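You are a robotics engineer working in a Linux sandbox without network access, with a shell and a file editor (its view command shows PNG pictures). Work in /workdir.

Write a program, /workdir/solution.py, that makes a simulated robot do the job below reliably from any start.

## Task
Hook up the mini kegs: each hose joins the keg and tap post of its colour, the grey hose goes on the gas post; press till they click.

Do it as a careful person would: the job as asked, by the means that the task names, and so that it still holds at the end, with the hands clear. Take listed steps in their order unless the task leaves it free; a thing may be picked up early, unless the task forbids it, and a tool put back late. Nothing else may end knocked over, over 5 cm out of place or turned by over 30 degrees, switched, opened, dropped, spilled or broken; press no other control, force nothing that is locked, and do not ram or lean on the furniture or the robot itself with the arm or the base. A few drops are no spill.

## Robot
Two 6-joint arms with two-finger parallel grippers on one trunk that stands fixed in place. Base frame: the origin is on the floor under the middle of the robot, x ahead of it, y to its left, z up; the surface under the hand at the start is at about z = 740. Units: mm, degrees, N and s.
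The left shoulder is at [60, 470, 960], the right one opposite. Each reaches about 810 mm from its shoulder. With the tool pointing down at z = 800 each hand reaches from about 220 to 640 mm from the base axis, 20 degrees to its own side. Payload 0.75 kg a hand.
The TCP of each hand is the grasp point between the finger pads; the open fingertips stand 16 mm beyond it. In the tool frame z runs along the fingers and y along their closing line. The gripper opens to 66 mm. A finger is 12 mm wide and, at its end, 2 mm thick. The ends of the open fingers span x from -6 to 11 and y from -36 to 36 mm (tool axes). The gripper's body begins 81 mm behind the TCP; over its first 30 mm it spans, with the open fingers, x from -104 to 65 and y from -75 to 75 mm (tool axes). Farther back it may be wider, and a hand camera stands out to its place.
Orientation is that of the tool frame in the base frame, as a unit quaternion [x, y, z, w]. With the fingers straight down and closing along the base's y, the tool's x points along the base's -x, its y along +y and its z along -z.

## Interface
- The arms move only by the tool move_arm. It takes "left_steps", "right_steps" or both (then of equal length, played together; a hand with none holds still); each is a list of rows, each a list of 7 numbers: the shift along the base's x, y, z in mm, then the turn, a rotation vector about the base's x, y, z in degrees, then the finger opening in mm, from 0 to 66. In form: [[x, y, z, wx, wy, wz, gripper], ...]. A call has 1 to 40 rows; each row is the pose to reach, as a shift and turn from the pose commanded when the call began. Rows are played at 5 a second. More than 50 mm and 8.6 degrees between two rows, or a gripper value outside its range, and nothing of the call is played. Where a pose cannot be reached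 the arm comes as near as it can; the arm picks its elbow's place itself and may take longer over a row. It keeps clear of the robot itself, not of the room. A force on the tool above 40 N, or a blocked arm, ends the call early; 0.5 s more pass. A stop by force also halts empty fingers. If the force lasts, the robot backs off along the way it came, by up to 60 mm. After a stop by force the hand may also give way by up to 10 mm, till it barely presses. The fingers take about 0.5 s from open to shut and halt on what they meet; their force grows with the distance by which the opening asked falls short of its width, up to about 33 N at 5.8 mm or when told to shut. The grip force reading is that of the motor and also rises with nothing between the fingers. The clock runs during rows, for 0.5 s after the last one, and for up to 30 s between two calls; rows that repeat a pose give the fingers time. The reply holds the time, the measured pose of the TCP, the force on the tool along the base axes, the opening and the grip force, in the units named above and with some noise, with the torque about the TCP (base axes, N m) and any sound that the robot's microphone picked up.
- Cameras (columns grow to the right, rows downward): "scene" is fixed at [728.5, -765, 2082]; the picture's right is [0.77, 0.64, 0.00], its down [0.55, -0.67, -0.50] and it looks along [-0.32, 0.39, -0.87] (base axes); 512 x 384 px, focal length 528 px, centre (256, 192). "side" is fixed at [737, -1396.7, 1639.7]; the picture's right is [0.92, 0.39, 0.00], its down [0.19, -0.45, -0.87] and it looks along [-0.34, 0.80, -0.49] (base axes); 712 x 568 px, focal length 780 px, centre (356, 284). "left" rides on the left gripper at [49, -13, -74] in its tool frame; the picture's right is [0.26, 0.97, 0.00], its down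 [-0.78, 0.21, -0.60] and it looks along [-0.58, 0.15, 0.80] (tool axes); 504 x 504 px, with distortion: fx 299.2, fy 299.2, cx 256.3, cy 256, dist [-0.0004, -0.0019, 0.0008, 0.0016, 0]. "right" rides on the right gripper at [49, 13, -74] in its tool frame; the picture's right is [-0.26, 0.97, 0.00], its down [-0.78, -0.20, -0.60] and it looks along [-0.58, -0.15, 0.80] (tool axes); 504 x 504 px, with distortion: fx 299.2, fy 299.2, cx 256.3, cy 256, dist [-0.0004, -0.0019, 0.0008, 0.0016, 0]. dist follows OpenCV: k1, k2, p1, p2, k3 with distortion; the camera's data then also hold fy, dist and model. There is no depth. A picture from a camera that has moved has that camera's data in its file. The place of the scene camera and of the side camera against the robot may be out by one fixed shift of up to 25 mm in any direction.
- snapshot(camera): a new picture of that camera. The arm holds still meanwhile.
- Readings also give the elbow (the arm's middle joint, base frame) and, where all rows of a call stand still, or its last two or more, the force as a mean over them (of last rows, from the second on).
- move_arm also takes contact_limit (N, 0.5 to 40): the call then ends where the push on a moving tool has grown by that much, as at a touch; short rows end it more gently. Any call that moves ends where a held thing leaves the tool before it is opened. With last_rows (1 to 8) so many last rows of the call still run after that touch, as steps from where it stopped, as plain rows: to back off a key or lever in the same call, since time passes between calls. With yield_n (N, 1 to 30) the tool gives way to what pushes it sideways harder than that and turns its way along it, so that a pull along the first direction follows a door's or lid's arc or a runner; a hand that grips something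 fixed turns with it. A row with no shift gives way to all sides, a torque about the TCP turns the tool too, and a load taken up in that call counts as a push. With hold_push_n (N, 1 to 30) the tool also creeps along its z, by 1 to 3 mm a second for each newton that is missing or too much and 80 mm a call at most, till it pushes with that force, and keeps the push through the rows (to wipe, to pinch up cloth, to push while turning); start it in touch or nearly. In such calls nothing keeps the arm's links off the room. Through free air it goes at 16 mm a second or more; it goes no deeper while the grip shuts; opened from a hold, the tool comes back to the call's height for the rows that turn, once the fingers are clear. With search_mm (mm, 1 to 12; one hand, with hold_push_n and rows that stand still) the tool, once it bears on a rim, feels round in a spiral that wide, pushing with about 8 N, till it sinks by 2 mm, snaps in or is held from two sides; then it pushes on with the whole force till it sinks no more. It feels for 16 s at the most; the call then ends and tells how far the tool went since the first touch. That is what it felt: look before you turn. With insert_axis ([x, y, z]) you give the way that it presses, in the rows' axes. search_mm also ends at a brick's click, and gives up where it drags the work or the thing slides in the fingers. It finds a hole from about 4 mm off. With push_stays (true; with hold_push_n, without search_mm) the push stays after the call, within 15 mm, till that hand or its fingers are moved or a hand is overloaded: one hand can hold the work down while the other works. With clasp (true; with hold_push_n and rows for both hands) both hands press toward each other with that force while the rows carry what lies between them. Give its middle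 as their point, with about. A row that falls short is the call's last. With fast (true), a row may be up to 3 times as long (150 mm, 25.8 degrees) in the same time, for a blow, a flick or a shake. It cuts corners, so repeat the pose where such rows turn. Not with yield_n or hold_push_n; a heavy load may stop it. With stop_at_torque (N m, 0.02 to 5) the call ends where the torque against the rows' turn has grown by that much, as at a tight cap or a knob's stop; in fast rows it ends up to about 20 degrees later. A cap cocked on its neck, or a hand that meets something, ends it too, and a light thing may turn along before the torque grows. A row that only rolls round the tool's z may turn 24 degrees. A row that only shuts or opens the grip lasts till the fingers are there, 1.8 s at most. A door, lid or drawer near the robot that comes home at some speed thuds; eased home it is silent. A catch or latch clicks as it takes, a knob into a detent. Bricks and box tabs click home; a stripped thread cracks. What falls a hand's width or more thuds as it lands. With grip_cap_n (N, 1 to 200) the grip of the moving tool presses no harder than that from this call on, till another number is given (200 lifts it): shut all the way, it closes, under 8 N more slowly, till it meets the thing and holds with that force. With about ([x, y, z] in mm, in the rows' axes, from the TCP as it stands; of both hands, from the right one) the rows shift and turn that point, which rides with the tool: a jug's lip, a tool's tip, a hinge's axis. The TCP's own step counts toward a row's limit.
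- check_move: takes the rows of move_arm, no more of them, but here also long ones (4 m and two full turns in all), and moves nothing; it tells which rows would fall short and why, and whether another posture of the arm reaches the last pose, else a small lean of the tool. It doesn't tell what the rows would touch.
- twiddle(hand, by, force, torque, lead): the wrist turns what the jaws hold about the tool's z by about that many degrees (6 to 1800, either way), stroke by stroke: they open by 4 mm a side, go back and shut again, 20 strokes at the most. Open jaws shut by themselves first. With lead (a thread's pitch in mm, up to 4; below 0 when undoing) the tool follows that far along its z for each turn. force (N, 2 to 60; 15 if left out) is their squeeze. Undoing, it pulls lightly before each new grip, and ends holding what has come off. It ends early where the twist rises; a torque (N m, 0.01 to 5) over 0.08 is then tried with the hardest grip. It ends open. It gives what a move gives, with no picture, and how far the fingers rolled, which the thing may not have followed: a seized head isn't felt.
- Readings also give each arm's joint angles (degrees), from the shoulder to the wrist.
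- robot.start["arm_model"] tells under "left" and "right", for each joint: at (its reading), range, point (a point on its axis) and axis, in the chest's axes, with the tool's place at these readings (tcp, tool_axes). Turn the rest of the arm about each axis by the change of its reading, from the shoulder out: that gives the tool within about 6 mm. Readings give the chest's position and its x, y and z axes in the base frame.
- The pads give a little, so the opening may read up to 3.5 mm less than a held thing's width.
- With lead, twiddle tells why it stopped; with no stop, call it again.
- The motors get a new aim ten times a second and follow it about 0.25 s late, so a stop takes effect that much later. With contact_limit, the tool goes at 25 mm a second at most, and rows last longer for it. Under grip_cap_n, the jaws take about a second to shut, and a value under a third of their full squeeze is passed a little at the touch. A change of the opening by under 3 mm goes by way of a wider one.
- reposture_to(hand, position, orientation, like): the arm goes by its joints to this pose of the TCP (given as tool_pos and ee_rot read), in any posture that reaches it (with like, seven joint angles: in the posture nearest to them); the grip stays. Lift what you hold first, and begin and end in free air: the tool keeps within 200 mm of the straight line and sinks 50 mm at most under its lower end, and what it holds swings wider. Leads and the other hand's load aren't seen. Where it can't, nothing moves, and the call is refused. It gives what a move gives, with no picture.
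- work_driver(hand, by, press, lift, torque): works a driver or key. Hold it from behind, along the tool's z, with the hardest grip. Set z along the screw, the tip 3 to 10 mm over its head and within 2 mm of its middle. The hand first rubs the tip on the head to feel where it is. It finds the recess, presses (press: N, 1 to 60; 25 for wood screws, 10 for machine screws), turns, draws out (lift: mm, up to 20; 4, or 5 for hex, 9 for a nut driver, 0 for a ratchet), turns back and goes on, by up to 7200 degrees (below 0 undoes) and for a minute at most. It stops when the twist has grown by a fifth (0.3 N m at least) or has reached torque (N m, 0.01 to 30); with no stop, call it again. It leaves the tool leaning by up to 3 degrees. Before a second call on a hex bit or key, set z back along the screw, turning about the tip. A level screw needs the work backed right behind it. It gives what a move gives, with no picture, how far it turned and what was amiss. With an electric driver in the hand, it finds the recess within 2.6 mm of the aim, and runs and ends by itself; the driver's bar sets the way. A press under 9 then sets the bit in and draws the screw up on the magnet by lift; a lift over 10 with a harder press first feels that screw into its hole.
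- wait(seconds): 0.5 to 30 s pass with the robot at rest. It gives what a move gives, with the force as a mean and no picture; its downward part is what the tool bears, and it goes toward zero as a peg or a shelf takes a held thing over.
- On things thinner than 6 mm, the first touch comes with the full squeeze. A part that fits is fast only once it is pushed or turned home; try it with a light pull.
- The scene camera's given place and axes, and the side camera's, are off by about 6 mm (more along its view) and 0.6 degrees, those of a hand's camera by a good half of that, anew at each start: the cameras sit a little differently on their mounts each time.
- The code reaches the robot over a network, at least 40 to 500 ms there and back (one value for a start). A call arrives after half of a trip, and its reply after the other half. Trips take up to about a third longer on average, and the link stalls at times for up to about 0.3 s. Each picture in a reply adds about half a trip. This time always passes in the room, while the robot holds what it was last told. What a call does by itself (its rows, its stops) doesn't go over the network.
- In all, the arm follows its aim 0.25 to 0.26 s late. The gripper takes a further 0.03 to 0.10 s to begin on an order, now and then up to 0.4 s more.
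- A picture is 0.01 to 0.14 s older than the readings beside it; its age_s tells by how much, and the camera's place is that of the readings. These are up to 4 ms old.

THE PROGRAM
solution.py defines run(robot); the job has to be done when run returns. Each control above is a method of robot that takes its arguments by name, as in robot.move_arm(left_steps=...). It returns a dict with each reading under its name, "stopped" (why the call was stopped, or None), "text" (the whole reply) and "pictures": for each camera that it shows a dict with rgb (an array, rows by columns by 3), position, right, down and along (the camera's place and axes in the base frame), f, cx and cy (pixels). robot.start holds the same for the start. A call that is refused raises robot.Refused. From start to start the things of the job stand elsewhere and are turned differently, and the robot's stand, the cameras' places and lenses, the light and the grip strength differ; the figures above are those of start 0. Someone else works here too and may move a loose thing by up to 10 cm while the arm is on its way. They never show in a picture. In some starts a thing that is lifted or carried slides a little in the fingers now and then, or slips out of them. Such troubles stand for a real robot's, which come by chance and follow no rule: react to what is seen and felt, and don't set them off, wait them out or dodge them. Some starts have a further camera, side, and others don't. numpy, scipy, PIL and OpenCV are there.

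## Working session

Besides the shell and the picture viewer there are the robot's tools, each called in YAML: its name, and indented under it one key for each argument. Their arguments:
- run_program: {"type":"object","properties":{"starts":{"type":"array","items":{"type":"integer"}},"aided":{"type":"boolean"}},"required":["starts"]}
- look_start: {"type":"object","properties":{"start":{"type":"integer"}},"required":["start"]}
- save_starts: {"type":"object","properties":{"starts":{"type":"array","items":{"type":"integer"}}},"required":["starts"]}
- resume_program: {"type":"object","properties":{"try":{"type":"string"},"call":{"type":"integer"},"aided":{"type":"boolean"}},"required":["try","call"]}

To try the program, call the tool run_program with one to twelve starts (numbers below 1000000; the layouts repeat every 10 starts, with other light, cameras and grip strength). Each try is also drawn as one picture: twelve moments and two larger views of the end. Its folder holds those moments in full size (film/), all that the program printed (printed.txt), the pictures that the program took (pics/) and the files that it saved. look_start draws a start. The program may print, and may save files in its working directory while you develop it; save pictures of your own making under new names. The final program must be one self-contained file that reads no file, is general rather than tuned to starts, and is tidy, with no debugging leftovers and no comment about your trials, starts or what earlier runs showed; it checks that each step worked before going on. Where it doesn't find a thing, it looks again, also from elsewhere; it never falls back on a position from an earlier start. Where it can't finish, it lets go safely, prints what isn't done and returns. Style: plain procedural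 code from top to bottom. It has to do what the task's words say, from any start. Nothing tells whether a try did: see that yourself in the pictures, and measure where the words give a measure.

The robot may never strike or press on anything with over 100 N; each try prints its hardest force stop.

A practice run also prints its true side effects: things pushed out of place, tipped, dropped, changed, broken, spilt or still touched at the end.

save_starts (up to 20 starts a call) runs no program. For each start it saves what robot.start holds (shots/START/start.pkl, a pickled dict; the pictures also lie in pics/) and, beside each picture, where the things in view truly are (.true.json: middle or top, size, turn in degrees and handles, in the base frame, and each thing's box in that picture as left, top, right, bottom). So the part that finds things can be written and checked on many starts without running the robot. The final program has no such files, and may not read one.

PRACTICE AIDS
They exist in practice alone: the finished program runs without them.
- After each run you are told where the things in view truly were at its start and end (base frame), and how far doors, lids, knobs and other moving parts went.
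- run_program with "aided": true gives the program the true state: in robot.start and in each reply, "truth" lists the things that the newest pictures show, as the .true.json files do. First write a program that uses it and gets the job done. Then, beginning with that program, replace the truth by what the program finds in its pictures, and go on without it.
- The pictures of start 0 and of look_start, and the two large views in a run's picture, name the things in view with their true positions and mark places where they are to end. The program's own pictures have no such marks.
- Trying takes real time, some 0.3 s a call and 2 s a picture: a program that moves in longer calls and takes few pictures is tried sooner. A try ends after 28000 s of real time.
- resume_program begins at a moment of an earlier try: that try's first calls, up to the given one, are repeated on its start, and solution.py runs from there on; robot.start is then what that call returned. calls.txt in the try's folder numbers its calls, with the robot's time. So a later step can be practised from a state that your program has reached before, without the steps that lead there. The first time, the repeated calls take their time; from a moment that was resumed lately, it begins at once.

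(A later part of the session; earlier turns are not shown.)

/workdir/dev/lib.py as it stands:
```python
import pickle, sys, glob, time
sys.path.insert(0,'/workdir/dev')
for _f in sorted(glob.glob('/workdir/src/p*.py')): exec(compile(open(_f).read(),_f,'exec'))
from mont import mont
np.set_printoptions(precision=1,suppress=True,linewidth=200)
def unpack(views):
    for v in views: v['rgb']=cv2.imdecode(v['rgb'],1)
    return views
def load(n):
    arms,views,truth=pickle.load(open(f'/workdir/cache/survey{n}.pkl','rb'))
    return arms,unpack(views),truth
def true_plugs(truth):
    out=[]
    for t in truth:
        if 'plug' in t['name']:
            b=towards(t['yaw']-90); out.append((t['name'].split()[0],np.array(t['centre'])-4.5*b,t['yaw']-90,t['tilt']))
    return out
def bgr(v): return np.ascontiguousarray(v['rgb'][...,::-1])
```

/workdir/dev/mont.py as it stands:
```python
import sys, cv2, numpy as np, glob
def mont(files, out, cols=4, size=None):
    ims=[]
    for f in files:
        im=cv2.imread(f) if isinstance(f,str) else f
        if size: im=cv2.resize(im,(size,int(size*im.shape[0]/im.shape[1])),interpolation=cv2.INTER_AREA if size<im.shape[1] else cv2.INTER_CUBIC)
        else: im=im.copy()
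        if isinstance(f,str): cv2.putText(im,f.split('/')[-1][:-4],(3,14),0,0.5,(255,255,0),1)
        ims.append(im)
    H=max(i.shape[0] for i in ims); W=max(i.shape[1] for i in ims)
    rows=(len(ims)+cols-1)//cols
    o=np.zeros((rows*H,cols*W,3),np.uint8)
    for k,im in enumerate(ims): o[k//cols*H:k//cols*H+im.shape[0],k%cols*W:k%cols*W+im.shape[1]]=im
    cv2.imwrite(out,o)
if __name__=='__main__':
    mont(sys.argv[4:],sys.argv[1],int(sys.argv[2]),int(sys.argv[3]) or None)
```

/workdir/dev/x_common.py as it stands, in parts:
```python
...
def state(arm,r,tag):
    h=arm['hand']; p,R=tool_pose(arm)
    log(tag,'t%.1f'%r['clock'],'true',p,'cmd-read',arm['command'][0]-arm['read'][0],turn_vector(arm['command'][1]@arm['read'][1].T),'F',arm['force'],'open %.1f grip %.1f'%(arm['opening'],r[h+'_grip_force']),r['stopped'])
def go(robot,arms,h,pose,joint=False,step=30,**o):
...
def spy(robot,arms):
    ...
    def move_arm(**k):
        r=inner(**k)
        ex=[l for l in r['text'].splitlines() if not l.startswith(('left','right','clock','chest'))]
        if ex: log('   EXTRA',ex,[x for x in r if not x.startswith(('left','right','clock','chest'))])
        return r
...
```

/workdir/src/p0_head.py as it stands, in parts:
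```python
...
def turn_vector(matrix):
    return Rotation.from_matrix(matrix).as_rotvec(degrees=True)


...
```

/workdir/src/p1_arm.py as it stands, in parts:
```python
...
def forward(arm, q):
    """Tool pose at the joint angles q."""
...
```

```bash
cd /workdir/runs/012_start5; grep -v "^go" dbg.txt | sed 's/ grip [0-9.]*//; s/ None//; s/cmd-read//; s/true //' | cut -c1-170; python3 - <<'E'
exec(open('/workdir/dev/lib.py').read())
V=pickle.load(open('views.pkl','rb'))
mont([bgr(v)[40:400,70:430] for v in V],'/workdir/v/a.png',7,280)
E
```

```text
===== left yellow 30 25
  settle [  3.6  -0.1 -20.3] [-0.1 -4.4  3. ] [-0.6  0.   0. ] [-0.2 -0.3 -0.3]
  settle [ -0.6   0.  -35. ] [ 1.8 -6.   5.3] [-1.1 -0.3 -2.5] [-0.9  0.5  1.3] [-1.1  0.5 -0.1] [ 0.  -0.  -0.3]
grip t15.3 [307.2 183.7 775.8]  [ 1.8 -3.3  0.6] [-0.3 -1.4  0.6] F [ 3.6 -4.5 -0.5] open 23.3
   TRUTH [312.0, 179.0, 763.0] 24.0 tilt 0
rel t18.1 [300.4 185.4 870.5]  [ 5.7 -4.6  5.5] [-0.5 -2.1  0.7] F [-0.5 -1.1 -6.8] open 23.3
   TRUTH [305.0, 180.0, 858.0] 23.0 tilt 2
   TRUTH [426.0, 90.0, 985.0] 43.0 tilt 2
  settle [  3.4  -2.4 -18.6] [-1.1  0.3 -1.8] [-0.7  0.1 -0.1] [ 0.1  0.2 -0.2]
   TRUTH [540.0, 87.0, 965.0] 44.0 tilt 1
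in t28.3 [530.9  89.9 964.7]  [ 0.  -3.7 -2.6] [-0.  -0.9  0.6] F [0.3 0.3 1.9] open 23.3
rel t29.6 [531.6  89.7 961.8]  [-0.6 -3.4 -7.7] [ 0.4 -0.7  0.6] F [-0.8  0.2  8.7] open 23.3
rel t30.7 [531.7  89.2 957.1]  [ -0.6  -2.8 -11. ] [ 0.7 -0.3  0.5] F [-1.8  1.2 10.4] open 23.4
rel t31.7 [532.4  88.6 956.4]  [ -1.3  -2.2 -18.3] [1.1 0.1 0.5] F [-2.   3.4 15.8] open 23.3
rel t33.2 [533.5  87.7 954.3]  [ -2.2  -1.1 -24.2] [1.7 0.8 0.3] F [-5.1  2.8 17.2] open 23.4
rel t34.3 [533.9  86.8 951.8]  [ -2.6  -0.2 -29.8] [2.1 1.1 0.4] F [-5.8  5.  24.1] open 23.3
rel t35.3 [534.5  86.6 951.2]  [ -3.1   0.1 -37.2] [2.4 1.7 0.3] F [-8.3  7.9 29.9] open 23.3
   EXTRA ['stops so far: 1, the hardest at 47 N', 'stopped in row 1 (left hand): the force on the tool passed its limit at 47 N (the readings are from after the stop); th
rel t36.6 [534.6  86.2 951. ]  [0. 0. 0.] [0. 0. 0.] F [-3.9  2.5  3.8] open 23.2 stopped in row 1 (left hand): the force on the tool passed its limit at 47 N (the readin
   TRUTH [540.0, 85.0, 944.0] 45.0 tilt 6
   EXTRA ['stops so far: 1, the hardest at 47 N'] ['stopped', 'text', 'stops so far', 'truth', 'pictures']
rel t38.6 [534.5  86.3 951.1]  [ 0.1 -0.1 -0.1] [0. 0. 0.] F [-1.3  1.9  1.5] open 23.2
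   EXTRA ['stops so far: 1, the hardest at 47 N'] ['stopped', 'text', 'stops so far', 'truth', 'pictures']
rel t39.7 [533.1  87.1 959.3]  [ 1.2 -1.2 11.8] [-1.  -0.7  0.3] F [-7.4  5.9 -4.8] open 23.2
   EXTRA ['stops so far: 1, the hardest at 47 N'] ['stopped', 'text', 'stops so far', 'truth', 'pictures']
rel t40.8 [535.4  84.7 976.9]  [-1.2  1.1 14.1] [-1.  -0.7  0.4] F [-1.   0.7 -4.5] open 23.2
   TRUTH [540.0, 84.0, 971.0] 44.0 tilt 1
   EXTRA ['stops so far: 1, the hardest at 47 N'] ['stopped', 'text', 'stops so far', 'truth', 'pictures']
   EXTRA ['stops so far: 1, the hardest at 47 N'] ['stopped', 'text', 'stops so far', 'truth', 'pictures']
grip t44.6 [534.3  84.4 979.7]  [1.  0.2 2.3] [-0.2 -0.1  0.1] F [-5.9  5.4 -2.7] open 45.2
   EXTRA ['stops so far: 1, the hardest at 47 N'] ['stopped', 'text', 'stops so far', 'truth', 'pictures']
rel t46.0 [ 515.3  103.4 1033.4]  [-5.   5.3  9.4] [-0.4 -0.3  0. ] F [ 9.3 -8.3  2.2] open 44.9
   TRUTH [520.0, 88.0, 947.0] 21.0 tilt 45
===== left red 45 25
   EXTRA ['stops so far: 1, the hardest at 47 N'] ['stopped', 'text', 'stops so far', 'truth', 'pictures']
   EXTRA ['stops so far: 1, the hardest at 47 N'] ['stopped', 'text', 'stops so far', 'truth', 'pictures']
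   EXTRA ['stops so far: 1, the hardest at 47 N'] ['stopped', 'text', 'stops so far', 'truth', 'pictures']
   EXTRA ['stops so far: 1, the hardest at 47 N'] ['stopped', 'text', 'stops so far', 'truth', 'pictures']
  settle [ -0.6   1.7 -24. ] [-0.2 -2.3  2.6] [ 0.3 -1.5  0.4] [-0.1 -0.3 -0.2]
   EXTRA ['stops so far: 1, the hardest at 47 N'] ['stopped', 'text', 'stops so far', 'truth', 'pictures']
   EXTRA ['stops so far: 1, the hardest at 47 N'] ['stopped', 'text', 'stops so far', 'truth', 'pictures']
   EXTRA ['stops so far: 1, the hardest at 47 N'] ['stopped', 'text', 'stops so far', 'truth', 'pictures']
   EXTRA ['stops so far: 1, the hardest at 47 N'] ['stopped', 'text', 'stops so far', 'truth', 'pictures']
  settle [  0.3  -1.5 -34.6] [2.9 2.  0.2] [-0.4 -0.7  1.7] [-1.6  0.3 -1.5] [ 0.2 -0.2 -0.5] [-0.1  0.1  0.1]
   EXTRA ['stops so far: 1, the hardest at 47 N'] ['stopped', 'text', 'stops so far', 'truth', 'pictures']
grip t60.9 [359.7 246.6 774.5]  [ -1.5   1.9 -12.1] [-0.   1.4 -0.1] F [-0.2  0.   3.5] open 23.1
   TRUTH [372.0, 249.0, 763.0] 87.0 tilt 0
   EXTRA ['stops so far: 1, the hardest at 47 N'] ['stopped', 'text', 'stops so far', 'truth', 'pictures']
rel t63.6 [353.6 249.9 859.9]  [ 2.7 -2.4  1.2] [-1.7  0.1  0.3] F [ 0.4 -0.6 -5.8] open 23.1
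   TRUTH [365.0, 252.0, 848.0] 87.0 tilt 3
   EXTRA ['stops so far: 1, the hardest at 47 N'] ['stopped', 'text', 'stops so far', 'truth', 'pictures']
   TRUTH [430.0, -42.0, 987.0] 41.0 tilt 0
   EXTRA ['stops so far: 1, the hardest at 47 N'] ['stopped', 'text', 'stops so far', 'truth', 'pictures']
   EXTRA ['stops so far: 1, the hardest at 47 N'] ['stopped', 'text', 'stops so far', 'truth', 'pictures']
   EXTRA ['stops so far: 1, the hardest at 47 N'] ['stopped', 'text', 'stops so far', 'truth', 'pictures']
   EXTRA ['stops so far: 1, the hardest at 47 N'] ['stopped', 'text', 'stops so far', 'truth', 'pictures']
   EXTRA ['stops so far: 1, the hardest at 47 N'] ['stopped', 'text', 'stops so far', 'truth', 'pictures']
   EXTRA ['stops so far: 1, the hardest at 47 N'] ['stopped', 'text', 'stops so far', 'truth', 'pictures']
  settle [ -4.3  -1.2 -19.5] [1.9 2.5 4.5] [1.1 0.  0.7] [ 0.2 -1.7  1.3] [ 0.6  0.1 -1.6] [-0.8 -0.8 -3.4] [0.1 0.3 0.1]
   TRUTH [540.0, -42.0, 969.0] 41.0 tilt 0
   EXTRA ['stops so far: 1, the hardest at 47 N'] ['stopped', 'text', 'stops so far', 'truth', 'pictures']
   EXTRA ['stops so far: 1, the hardest at 47 N'] ['stopped', 'text', 'stops so far', 'truth', 'pictures']
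in t77.8 [531.  -37.7 965.9]  [-2.9 -0.1 -2.9] [-0.   0.4  0.1] F [-1.8  2.   2.3] open 23.1
   EXTRA ['stops so far: 1, the hardest at 47 N'] ['stopped', 'text', 'stops so far', 'truth', 'pictures']
rel t78.9 [529.7 -39.  961.4]  [-1.5  1.3 -6.4] [0.1 0.6 0.2] F [ 1.8 -1.3  6.8] open 23.1
   EXTRA ['stops so far: 1, the hardest at 47 N'] ['stopped', 'text', 'stops so far', 'truth', 'pictures']
rel t79.9 [529.8 -39.  956.1]  [-1.5  1.4 -9.1] [0.4 0.9 0.1] F [ 3.9 -4.6  9.4] open 23.1
   EXTRA ['stops so far: 1, the hardest at 47 N'] ['stopped', 'text', 'stops so far', 'truth', 'pictures']
rel t80.9 [530.2 -39.4 955.7]  [ -1.7   1.9 -16.7] [1.1 1.5 0.2] F [ 2.2 -1.6 11.4] open 23.1
   EXTRA ['stops so far: 1, the hardest at 47 N'] ['stopped', 'text', 'stops so far', 'truth', 'pictures']
rel t82.4 [530.8 -39.8 955.2]  [ -2.2   2.4 -24.2] [1.4 2.  0.1] F [-1.2  2.1 15.4] open 23.1
   EXTRA ['stops so far: 1, the hardest at 47 N'] ['stopped', 'text', 'stops so far', 'truth', 'pictures']
rel t83.5 [531.  -40.1 954.8]  [ -2.3   2.8 -31.8] [1.9 2.2 0.3] F [-6.   6.5 17.2] open 23.1
   EXTRA ['stops so far: 1, the hardest at 47 N'] ['stopped', 'text', 'stops so far', 'truth', 'pictures']
rel t84.6 [531.9 -41.4 952.4]  [ -3.1   4.2 -37.5] [2.6 2.7 0.2] F [-5.7  7.1 18.2] open 23.3
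   EXTRA ['stops so far: 1, the hardest at 47 N'] ['stopped', 'text', 'stops so far', 'truth', 'pictures']
rel t85.6 [532.7 -42.3 950. ]  [ -3.7   5.2 -43.1] [3.  3.1 0.3] F [-5.5  5.7 19.9] open 23.2
   EXTRA ['stops so far: 1, the hardest at 47 N'] ['stopped', 'text', 'stops so far', 'truth', 'pictures']
rel t86.6 [533.5 -43.1 949.4]  [ -4.4   6.1 -50.5] [3.3 3.6 0.3] F [-7.8  8.1 25.2] open 23.2
   EXTRA ['stops so far: 1, the hardest at 47 N'] ['stopped', 'text', 'stops so far', 'truth', 'pictures']
rel t87.7 [534.3 -44.1 949. ]  [ -5.1   7.2 -58.1] [4.1 4.3 0.2] F [-6.8  7.1 26.1] open 23.2
   TRUTH [539.0, -45.0, 945.0] 41.0 tilt 5
   EXTRA ['stops so far: 1, the hardest at 47 N'] ['stopped', 'text', 'stops so far', 'truth', 'pictures']
rel t89.8 [530.4 -39.8 950.2]  [-2.   2.3 -1.1] [0.5 1.2 0.1] F [ 3.  -3.1 -4.5] open 23.3
   EXTRA ['stops so far: 1, the hardest at 47 N'] ['stopped', 'text', 'stops so far', 'truth', 'pictures']
rel t91.1 [528.2 -37.7 952.4]  [-0.2 -0.1 16.7] [-1.2 -0.4 -0. ] F [ -0.6   1.5 -10. ] open 23.2
   EXTRA ['stops so far: 1, the hardest at 47 N'] ['stopped', 'text', 'stops so far', 'truth', 'pictures']
rel t92.2 [526.5 -35.8 956.9]  [ 1.1 -2.2 32.3] [-2.4 -1.9 -0.2] F [ -9.7  11.6 -18.6] open 23.2
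   TRUTH [537.0, -43.0, 945.0] 41.0 tilt 3
   EXTRA ['stops so far: 1, the hardest at 47 N'] ['stopped', 'text', 'stops so far', 'truth', 'pictures']
   EXTRA ['stops so far: 1, the hardest at 47 N'] ['stopped', 'text', 'stops so far', 'truth', 'pictures']
grip t95.7 [526.9 -36.2 957.2]  [-0.4  0.4  4.7] [-0.2 -0.2  0. ] F [-6.6  7.2 -2.6] open 44.9
   EXTRA ['stops so far: 1, the hardest at 47 N'] ['stopped', 'text', 'stops so far', 'truth', 'pictures']
rel t97.1 [495.8  -2.4 997.8]  [-3.1  2.3 13.9] [-0.9 -0.7  0. ] F [ 10.2 -11.3   1. ] open 44.9
   TRUTH [537.0, -43.0, 945.0] 41.0 tilt 3
===== left blue 15 23
   EXTRA ['stops so far: 1, the hardest at 47 N'] ['stopped', 'text', 'stops so far', 'truth', 'pictures']
   EXTRA ['stops so far: 1, the hardest at 47 N'] ['stopped', 'text', 'stops so far', 'truth', 'pictures']
   EXTRA ['stops so far: 1, the hardest at 47 N'] ['stopped', 'text', 'stops so far', 'truth', 'pictures']
  settle [ -0.7   0.6 -22.9] [ 1.4 -0.1 -0. ] [-0.   0.4 -0.1]
   EXTRA ['stops so far: 1, the hardest at 47 N'] ['stopped', 'text', 'stops so far', 'truth', 'pictures']
   EXTRA ['stops so far: 1, the hardest at 47 N'] ['stopped', 'text', 'stops so far', 'truth', 'pictures']
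  settle [  1.4  -0.1 -35. ] [ 1.6 -1.9  0.8] [ 0.8 -1.   0.9] [-0.1 -0.2  0.4]
   EXTRA ['stops so far: 1, the hardest at 47 N'] ['stopped', 'text', 'stops so far', 'truth', 'pictures']
grip t109.1 [351.4 289.4 773. ]  [  2.4  -3.2 -10.4] [-1.1  0.8 -0.1] F [-2.7  3.4  1.9] open 23.2
   TRUTH [360.0, 293.0, 763.0] 100.0 tilt 0
   EXTRA ['stops so far: 1, the hardest at 47 N'] ['stopped', 'text', 'stops so far', 'truth', 'pictures']
rel t111.8 [349.5 286.2 863.7]  [ 2.9 -2.3 -1.1] [-1.8  0.1  0.2] F [ 1.4 -0.2 -7.7] open 23.2
   TRUTH [357.0, 290.0, 854.0] 100.0 tilt 1
   EXTRA ['stops so far: 1, the hardest at 47 N'] ['stopped', 'text', 'stops so far', 'truth', 'pictures']
   TRUTH [429.0, 219.0, 990.0] 60.0 tilt 1
   EXTRA ['stops so far: 1, the hardest at 47 N'] ['stopped', 'text', 'stops so far', 'truth', 'pictures']
   EXTRA ['stops so far: 1, the hardest at 47 N'] ['stopped', 'text', 'stops so far', 'truth', 'pictures']
   EXTRA ['stops so far: 1, the hardest at 47 N'] ['stopped', 'text', 'stops so far', 'truth', 'pictures']
  settle [  2.1  -0.2 -22.5] [-0.7  0.3 -3. ] [0.1 0.6 0.1] [ 0.1 -0.1  0. ]
   TRUTH [541.0, 217.0, 965.0] 60.0 tilt 0
   EXTRA ['stops so far: 1, the hardest at 47 N'] ['stopped', 'text', 'stops so far', 'truth', 'pictures']
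   EXTRA ['stops so far: 1, the hardest at 47 N'] ['stopped', 'text', 'stops so far', 'truth', 'pictures']
in t121.8 [536.2 217.9 964.9]  [-0.6  2.6 -9.9] [0.7 0.8 0.3] F [ 2.  -0.9  8.1] open 23.2
   EXTRA ['stops so far: 1, the hardest at 47 N'] ['stopped', 'text', 'stops so far', 'truth', 'pictures']
rel t122.9 [535.3 216.6 960.2]  [  0.4   4.  -13.2] [0.7 0.9 0.5] F [-0.7  0.7 10.5] open 23.2
   EXTRA ['stops so far: 1, the hardest at 47 N'] ['stopped', 'text', 'stops so far', 'truth', 'pictures']
rel t123.9 [537.3 215.3 958.4]  [ -1.6   5.3 -19.4] [1.1 1.5 0.5] F [ 1.  -0.9 15.8] open 23.2
   EXTRA ['stops so far: 1, the hardest at 47 N'] ['stopped', 'text', 'stops so far', 'truth', 'pictures']
rel t125.0 [538.2 214.5 957.3]  [ -2.4   6.2 -26.4] [1.6 2.4 0.5] F [ 1.3 -0.9 18.2] open 23.2
   EXTRA ['stops so far: 1, the hardest at 47 N'] ['stopped', 'text', 'stops so far', 'truth', 'pictures']
rel t126.5 [538.4 214.8 956.7]  [ -2.6   6.  -33.8] [1.9 3.1 0.5] F [-4.   0.6 26.4] open 23.2
   EXTRA ['stops so far: 1, the hardest at 47 N'] ['stopped', 'text', 'stops so far', 'truth', 'pictures']
rel t127.5 [539.3 214.2 956. ]  [ -3.4   6.7 -41.1] [2.2 3.6 0.5] F [-7.1  2.7 34.8] open 23.3
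   TRUTH [545.0, 214.0, 947.0] 60.0 tilt 21
   EXTRA ['stops so far: 1, the hardest at 47 N'] ['stopped', 'text', 'stops so far', 'truth', 'pictures']
rel t129.7 [534.8 216.5 959.6]  [ 0.8  4.1 -3.5] [0.6 0.6 0.5] F [-6.3  2.6 -3.8] open 23.3
   EXTRA ['stops so far: 1, the hardest at 47 N'] ['stopped', 'text', 'stops so far', 'truth', 'pictures']
rel t130.7 [533.5 218.2 972.6]  [2.  2.2 3.5] [-0.  -0.5  0.4] F [-5.1  2.  -4.2] open 23.2
   EXTRA ['stops so far: 1, the hardest at 47 N'] ['stopped', 'text', 'stops so far', 'truth', 'pictures']
rel t131.7 [533.3 218.1 988.8]  [2.1 2.1 7.4] [-0.2 -0.8  0.4] F [-1.8  0.9 -4. ] open 23.2
   TRUTH [539.0, 218.0, 981.0] 59.0 tilt 8
   EXTRA ['stops so far: 1, the hardest at 47 N'] ['stopped', 'text', 'stops so far', 'truth', 'pictures']
   EXTRA ['stops so far: 1, the hardest at 47 N'] ['stopped', 'text', 'stops so far', 'truth', 'pictures']
grip t135.3 [533.2 218.  994.8]  [ 0.1  0.1 -1. ] [-0.1 -0.1 -0. ] F [-6.6  3.4 -3.6] open 45.2
   EXTRA ['stops so far: 1, the hardest at 47 N'] ['stopped', 'text', 'stops so far', 'truth', 'pictures']
rel t136.7 [ 519.2  225.1 1052.1]  [-1.7  1.7  9.4] [-0.6 -0.9 -0.2] F [ 2.  -1.6 -4. ] open 45.2
   TRUTH [538.0, 271.0, 892.0] 52.0 tilt 53
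   EXTRA ['stops so far: 1, the hardest at 47 N'] ['stopped', 'text', 'stops so far', 'truth', 'pictures']
===== right yellow 0 22
   EXTRA ['stops so far: 1, the hardest at 47 N'] ['stopped', 'text', 'stops so far', 'truth', 'pictures']
   EXTRA ['stops so far: 1, the hardest at 47 N'] ['stopped', 'text', 'stops so far', 'truth', 'pictures']
   EXTRA ['stops so far: 1, the hardest at 47 N'] ['stopped', 'text', 'stops so far', 'truth', 'pictures']
  settle [ -0.1   0.3 -13.9] [ 1.  -0.4 -0.4] [0.  0.2 0.2]
   EXTRA ['stops so far: 1, the hardest at 47 N'] ['stopped', 'text', 'stops so far', 'truth', 'pictures']
   EXTRA ['stops so far: 1, the hardest at 47 N'] ['stopped', 'text', 'stops so far', 'truth', 'pictures']
   EXTRA ['stops so far: 1, the hardest at 47 N'] ['stopped', 'text', 'stops so far', 'truth', 'pictures']
  settle [  1.   -0.4 -35.4] [ 1.5  0.3 -0.1] [1.6 0.4 0.3] [-1.4  0.   0.1] [-0.1 -0.   0. ]
   EXTRA ['stops so far: 1, the hardest at 47 N'] ['stopped', 'text', 'stops so far', 'truth', 'pictures']
grip t150.8 [ 308.7 -378.9  772. ]  [ 3.9  2.1 -3.4] [0.1 0.1 0.6] F [-4.1 -2.   1.7] open 6.1
   TRUTH [328.0, -387.0, 763.0] -109.0 tilt 3
   EXTRA ['stops so far: 1, the hardest at 47 N'] ['stopped', 'text', 'stops so far', 'truth', 'pictures']
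rel t153.4 [ 306.4 -374.5  863.6]  [4.8 2.9 4.4] [ 0.7 -1.   0.2] F [-0.3  0.4 -6.6] open 6.1
   TRUTH [326.0, -383.0, 855.0] -108.0 tilt 3
   EXTRA ['stops so far: 1, the hardest at 47 N'] ['stopped', 'text', 'stops so far', 'truth', 'pictures']
   TRUTH [439.0, -313.0, 888.0] -89.0 tilt 3
   EXTRA ['stops so far: 1, the hardest at 47 N'] ['stopped', 'text', 'stops so far', 'truth', 'pictures']
   EXTRA ['stops so far: 1, the hardest at 47 N'] ['stopped', 'text', 'stops so far', 'truth', 'pictures']
   EXTRA ['stops so far: 1, the hardest at 47 N'] ['stopped', 'text', 'stops so far', 'truth', 'pictures']
   EXTRA ['stops so far: 1, the hardest at 47 N'] ['stopped', 'text', 'stops so far', 'truth', 'pictures']
   EXTRA ['stops so far: 1, the hardest at 47 N'] ['stopped', 'text', 'stops so far', 'truth', 'pictures']
   EXTRA ['stops so far: 1, the hardest at 47 N'] ['stopped', 'text', 'stops so far', 'truth', 'pictures']
  settle [  6.2   2.5 -16.7] [-1.7 -0.9  0.3] [-0.  -0.6  3.3] [-0.1  0.9 -0.2] [ 0.7  0.3 -1. ] [-0.8  0.1 -1.8] [-0.1  0.2 -0.3]
   TRUTH [555.0, -311.0, 871.0] -89.0 tilt 2
   EXTRA ['stops so far: 1, the hardest at 47 N'] ['stopped', 'text', 'stops so far', 'truth', 'pictures']
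   EXTRA ['stops so far: 1, the hardest at 47 N'] ['stopped', 'text', 'stops so far', 'truth', 'pictures']
in t166.8 [ 534.4 -309.1  867. ]  [1.9 2.3 0.5] [-0.1  0.1 -0. ] F [0.3 0.4 2.5] open 6.1
   EXTRA ['stops so far: 1, the hardest at 47 N'] ['stopped', 'text', 'stops so far', 'truth', 'pictures']
rel t167.8 [ 535.4 -308.7  860.4]  [ 0.9  1.8 -0.8] [-0.1  0.1 -0.1] F [ 0.3 -0.2  2.2] open 6.1
   EXTRA ['stops so far: 1, the hardest at 47 N'] ['stopped', 'text', 'stops so far', 'truth', 'pictures']
rel t168.8 [ 535.  -309.   854.2]  [ 1.3  2.  -2.6] [-0.1  0.1 -0.1] F [1.1 0.4 4.8] open 6.1
   EXTRA ['stops so far: 1, the hardest at 47 N'] ['stopped', 'text', 'stops so far', 'truth', 'pictures']
rel t169.9 [ 535.3 -309.1  854. ]  [  1.    2.  -10.4] [-0.2  0.3 -0.3] F [-3.  -0.8 18.2] open 6.1
   EXTRA ['stops so far: 1, the hardest at 47 N'] ['stopped', 'text', 'stops so far', 'truth', 'pictures']
rel t171.5 [ 535.4 -309.2  853.8]  [  0.9   2.  -18.2] [-0.3  0.6 -0.3] F [-10.2  -2.3  28.5] open 6.1
   EXTRA ['stops so far: 2, the hardest at 47 N', 'stopped in row 1 (right hand): the force on the tool passed its limit at 45 N (the readings are from after the stop); t
rel t172.8 [ 534.7 -309.2  854.3]  [0. 0. 0.] [0. 0. 0.] F [-7.1 -2.2  0.1] open 6.1 stopped in row 1 (right hand): the force on the tool passed its limit at 45 N (the re
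   TRUTH [555.0, -310.0, 847.0] -90.0 tilt 2
   EXTRA ['stops so far: 2, the hardest at 47 N'] ['stopped', 'text', 'stops so far', 'truth', 'pictures']
rel t175.0 [ 534.8 -309.1  854.5]  [-0.1 -0.1 -0.1] [-0.   0.1 -0. ] F [-4.1 -2.  -0.7] open 6.1
   EXTRA ['stops so far: 2, the hardest at 47 N'] ['stopped', 'text', 'stops so far', 'truth', 'pictures']
rel t176.0 [ 533.5 -309.6  861.4]  [ 1.1  0.8 12.9] [ 0.7 -1.1  0.2] F [-1.7 -0.1 -5.4] open 6.1
   EXTRA ['stops so far: 2, the hardest at 47 N'] ['stopped', 'text', 'stops so far', 'truth', 'pictures']
rel t177.1 [ 533.2 -309.8  879.9]  [ 1.4  1.3 14.4] [ 0.8 -1.5  0.2] F [ 2.7  1.  -5.8] open 6.1
   TRUTH [554.0, -311.0, 872.0] -89.0 tilt 3
   EXTRA ['stops so far: 2, the hardest at 47 N'] ['stopped', 'text', 'stops so far', 'truth', 'pictures']
   EXTRA ['stops so far: 2, the hardest at 47 N'] ['stopped', 'text', 'stops so far', 'truth', 'pictures']
grip t180.5 [ 535.2 -308.8  885.1]  [-2.  -0.9 -0.2] [-0.   0.2 -0. ] F [2.6 0.1 0.8] open 45.1
   EXTRA ['stops so far: 2, the hardest at 47 N'] ['stopped', 'text', 'stops so far', 'truth', 'pictures']
rel t181.9 [ 535.1 -308.2  941.5]  [-1.8 -0.7 13.3] [ 0.5 -0.9  0. ] F [ 2.7  0.8 -4. ] open 45.1
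   TRUTH [628.0, -363.0, 769.0] -77.0 tilt 41
===== right red 20 23
   EXTRA ['stops so far: 2, the hardest at 47 N'] ['stopped', 'text', 'stops so far', 'truth', 'pictures']
   EXTRA ['stops so far: 2, the hardest at 47 N'] ['stopped', 'text', 'stops so far', 'truth', 'pictures']
   EXTRA ['stops so far: 2, the hardest at 47 N'] ['stopped', 'text', 'stops so far', 'truth', 'pictures']
  settle [ -2.1   0.2 -18.7] [-1.9 -0.4 -0.4] [-0.3  0.3  0.2]
   EXTRA ['stops so far: 2, the hardest at 47 N'] ['stopped', 'text', 'stops so far', 'truth', 'pictures']
   EXTRA ['stops so far: 2, the hardest at 47 N'] ['stopped', 'text', 'stops so far', 'truth', 'pictures']
   EXTRA ['stops so far: 2, the hardest at 47 N'] ['stopped', 'text', 'stops so far', 'truth', 'pictures']
   EXTRA ['stops so far: 2, the hardest at 47 N'] ['stopped', 'text', 'stops so far', 'truth', 'pictures']
  settle [ -1.9  -0.4 -35.4] [1.8 1.1 0.1] [0.5 0.4 1.3] [-1.4 -1.8 -1.2] [-0.1 -1.2 -0.6] [-0.2  0.3 -0.2]
   EXTRA ['stops so far: 2, the hardest at 47 N'] ['stopped', 'text', 'stops so far', 'truth', 'pictures']
grip t195.8 [ 406.4 -282.6  773.9]  [-0.1  0.  -0.7] [-0.9 -0.4 -0.1] F [3.1 2.7 0.6] open 22.7
   TRUTH [406.0, -285.0, 763.0] -56.0 tilt 0
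   EXTRA ['stops so far: 2, the hardest at 47 N'] ['stopped', 'text', 'stops so far', 'truth', 'pictures']
rel t198.4 [ 400.8 -279.7  867. ]  [3.2 1.8 6.3] [-0.5 -1.3 -0.5] F [ 0.3 -0.2 -7.5] open 22.7
   TRUTH [401.0, -281.0, 856.0] -55.0 tilt 1
   EXTRA ['stops so far: 2, the hardest at 47 N'] ['stopped', 'text', 'stops so far', 'truth', 'pictures']
   TRUTH [422.0, -175.0, 887.0] -64.0 tilt 1
   EXTRA ['stops so far: 2, the hardest at 47 N'] ['stopped', 'text', 'stops so far', 'truth', 'pictures']
   EXTRA ['stops so far: 2, the hardest at 47 N'] ['stopped', 'text', 'stops so far', 'truth', 'pictures']
   EXTRA ['stops so far: 2, the hardest at 47 N'] ['stopped', 'text', 'stops so far', 'truth', 'pictures']
   EXTRA ['stops so far: 2, the hardest at 47 N'] ['stopped', 'text', 'stops so far', 'truth', 'pictures']
  settle [ -0.    3.5 -19.2] [-0.7 -2.3 -2.3] [-0.2 -1.9 -0.8] [-0.4  0.   0.4] [-0.  -0.   0.3]
   TRUTH [532.0, -171.0, 866.0] -65.0 tilt 0
   EXTRA ['stops so far: 2, the hardest at 47 N'] ['stopped', 'text', 'stops so far', 'truth', 'pictures']
   EXTRA ['stops so far: 2, the hardest at 47 N'] ['stopped', 'text', 'stops so far', 'truth', 'pictures']
in t209.1 [ 531.4 -171.5  867.3]  [-2.1 -0.4 -6.1] [-0.8  0.3 -0.2] F [-1.  -0.5  6. ] open 22.7
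   EXTRA ['stops so far: 2, the hardest at 47 N'] ['stopped', 'text', 'stops so far', 'truth', 'pictures']
rel t210.1 [ 532.4 -170.9  862.1]  [-3.  -1.2 -8.9] [-1.   0.2 -0.3] F [-2.  -0.8  7.4] open 22.7
   EXTRA ['stops so far: 2, the hardest at 47 N'] ['stopped', 'text', 'stops so far', 'truth', 'pictures']
rel t211.2 [ 533.5 -170.1  861. ]  [ -3.9  -2.2 -15.8] [-1.3  0.7 -0.2] F [-5.5 -2.4 18.2] open 23.2
   EXTRA ['stops so far: 2, the hardest at 47 N'] ['stopped', 'text', 'stops so far', 'truth', 'pictures']
rel t212.2 [ 534.  -169.8  860.5]  [ -4.3  -2.7 -23.3] [-1.6  1.1 -0.2] F [-9.6 -6.  23.9] open 23.2
   EXTRA ['stops so far: 2, the hardest at 47 N'] ['stopped', 'text', 'stops so far', 'truth', 'pictures']
rel t213.8 [ 535.4 -168.6  852.5]  [ -5.5  -4.2 -23.3] [-2.   1.6 -0.2] F [-6.3 -3.5 20.1] open 23.6
   EXTRA ['heard: snap', 'stops so far: 2, the hardest at 47 N'] ['stopped', 'text', 'heard', 'stops so far', 'truth', 'pictures']
rel t214.8 [ 535.6 -168.3  851.1]  [ -5.7  -4.6 -29.9] [-2.1  1.5 -0.2] F [-13.9  -8.5  31.1] open 23.6
   EXTRA ['stops so far: 3, the hardest at 47 N', 'stopped in row 1 (right hand): the force on the tool passed its limit at 47 N (the readings are from after the stop); t
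rel t216.0 [ 535.1 -168.5  851.2]  [0. 0. 0.] [0. 0. 0.] F [-2.4 -0.8  4. ] open 23.6 stopped in row 1 (right hand): the force on the tool passed its limit at 47 N (the r
   TRUTH [531.0, -172.0, 845.0] -61.0 tilt 2
   EXTRA ['stops so far: 3, the hardest at 47 N'] ['stopped', 'text', 'stops so far', 'truth', 'pictures']
rel t218.1 [ 535.  -168.8  850.9]  [0.1 0.3 0.2] [0. 0. 0.] F [-0.7 -0.7  2.6] open 23.6
   EXTRA ['stops so far: 3, the hardest at 47 N'] ['stopped', 'text', 'stops so far', 'truth', 'pictures']
rel t219.2 [ 533.2 -169.9  853.4]  [ 1.7  1.9 17.8] [ 0.7 -1.   0.1] F [  3.5   2.3 -15.4] open 23.6
   EXTRA ['stops so far: 3, the hardest at 47 N'] ['stopped', 'text', 'stops so far', 'truth', 'pictures']
rel t220.2 [ 531.  -171.8  858.2]  [ 3.5  4.4 33.1] [ 1.9 -2.3 -0.1] F [ 10.    6.5 -23.2] open 23.2
   TRUTH [530.0, -173.0, 846.0] -59.0 tilt 3
   EXTRA ['stops so far: 3, the hardest at 47 N'] ['stopped', 'text', 'stops so far', 'truth', 'pictures']
   EXTRA ['stops so far: 3, the hardest at 47 N'] ['stopped', 'text', 'stops so far', 'truth', 'pictures']
grip t223.7 [ 529.7 -172.2  858.8]  [1.1 0.6 4.3] [ 0.4 -0.5  0.1] F [ 0.8  0.8 -1.4] open 44.6
   EXTRA ['stops so far: 3, the hardest at 47 N'] ['stopped', 'text', 'stops so far', 'truth', 'pictures']
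rel t225.2 [ 513.6 -180.8  921.7]  [-2.  -4.6  7.1] [ 0.2 -0.2 -0.1] F [ 8.8  5.2 -0.9] open 44.6
   TRUTH [530.0, -173.0, 846.0] -59.0 tilt 3
```

View /workdir/v/a.png

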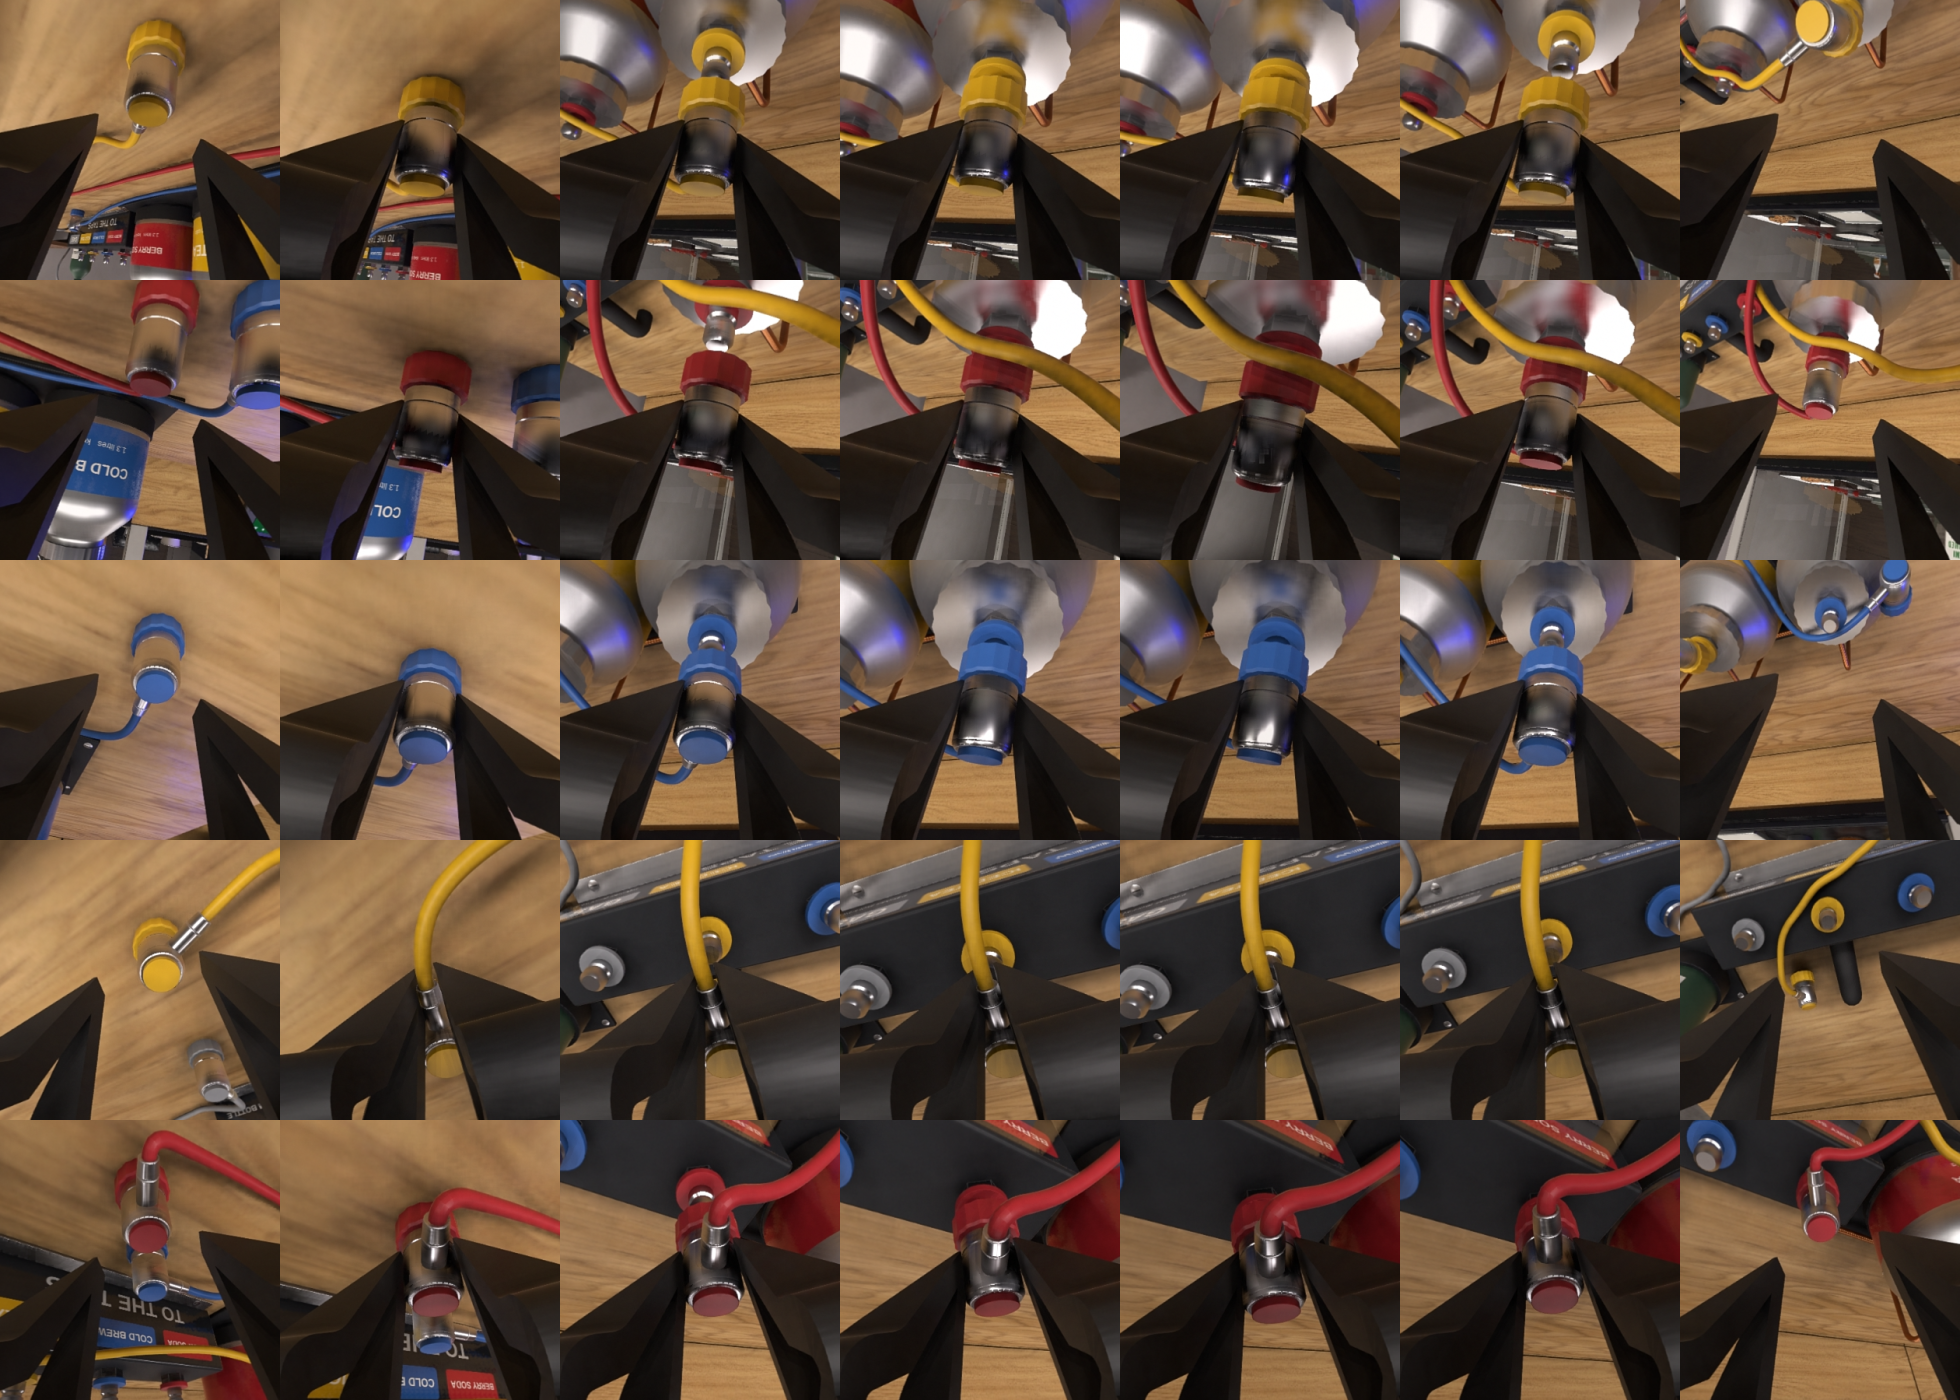

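```bash
cd /workdir; sed -i "s/if not l.startswith(('left','right','clock','chest'))\]/if not l.startswith(('left','right','clock','chest','stops so'))]/; s/if ex: log('   EXTRA',ex.*/if ex: log('   EXTRA',[e[:150] for e in ex])/" dev/x_common.py; cat > dev/t6.py <<'E'
exec(open('/workdir/dev/lib.py').read())
import matplotlib; matplotlib.use('Agg'); import matplotlib.pyplot as plt
arms,_,_=pickle.load(open('cache/survey5.pkl','rb'))
def jac(arm,q):
    p,R=forward(arm,q); J=[]
    for e in np.eye(6):
        p1,R1=forward(arm,q+1e-3*e); J.append(np.r_[(p1-p)/1000/np.radians(1e-3),turn_vector(R1@R.T)/1e-3])
    return np.array(J).T
X=[];Y=[]
for h,q,qc,qr,F,T in pickle.load(open(sys.argv[1],'rb')):
    X.append(qc-qr); Y.append(-jac(arms[h],qr).T@np.r_[F,T])
X=np.array(X);Y=np.array(Y)
fig,ax=plt.subplots(3,1,figsize=(16,10))
for a,j in zip(ax,(1,2,4)):
    a.plot(X[:,j],'.-'); a.plot(Y[:,j]/4,'.-'); a.grid()
plt.savefig('v/a.png',dpi=90)
E
python3 dev/t6.py runs/012_start5/data.pkl 2>&1 | tail -1
```

```text
ModuleNotFoundError: No module named 'matplotlib'
```

```bash
cd /workdir; python3 - <<'E'
s=open('dev/t6.py').read()
s=s.replace("import matplotlib; matplotlib.use('Agg'); import matplotlib.pyplot as plt\n","")
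s=s[:s.index('fig,ax')]+'''
im=np.full((900,1600,3),255,np.uint8)
for r,j in enumerate((1,2,4)):
    for k in range(-2,5): cv2.line(im,(0,r*300+210-45*k),(1600,r*300+210-45*k),(220,220,220) if k else (0,0,0),1)
    for D,c in ((X[:,j],(255,0,0)),(Y[:,j]/4,(0,0,255))):
        pts=np.c_[np.arange(len(D))*1590/len(D),r*300+210-45*D].astype(np.int32); cv2.polylines(im,[pts],False,c,1,cv2.LINE_AA)
        for p in pts: cv2.circle(im,tuple(p),2,c,-1)
cv2.imwrite('v/a.png',im)
'''
open('dev/t6.py','w').write(s)
E
python3 dev/t6.py runs/012_start5/data.pkl 2>&1 | tail -1
```

```text
(no output)
```

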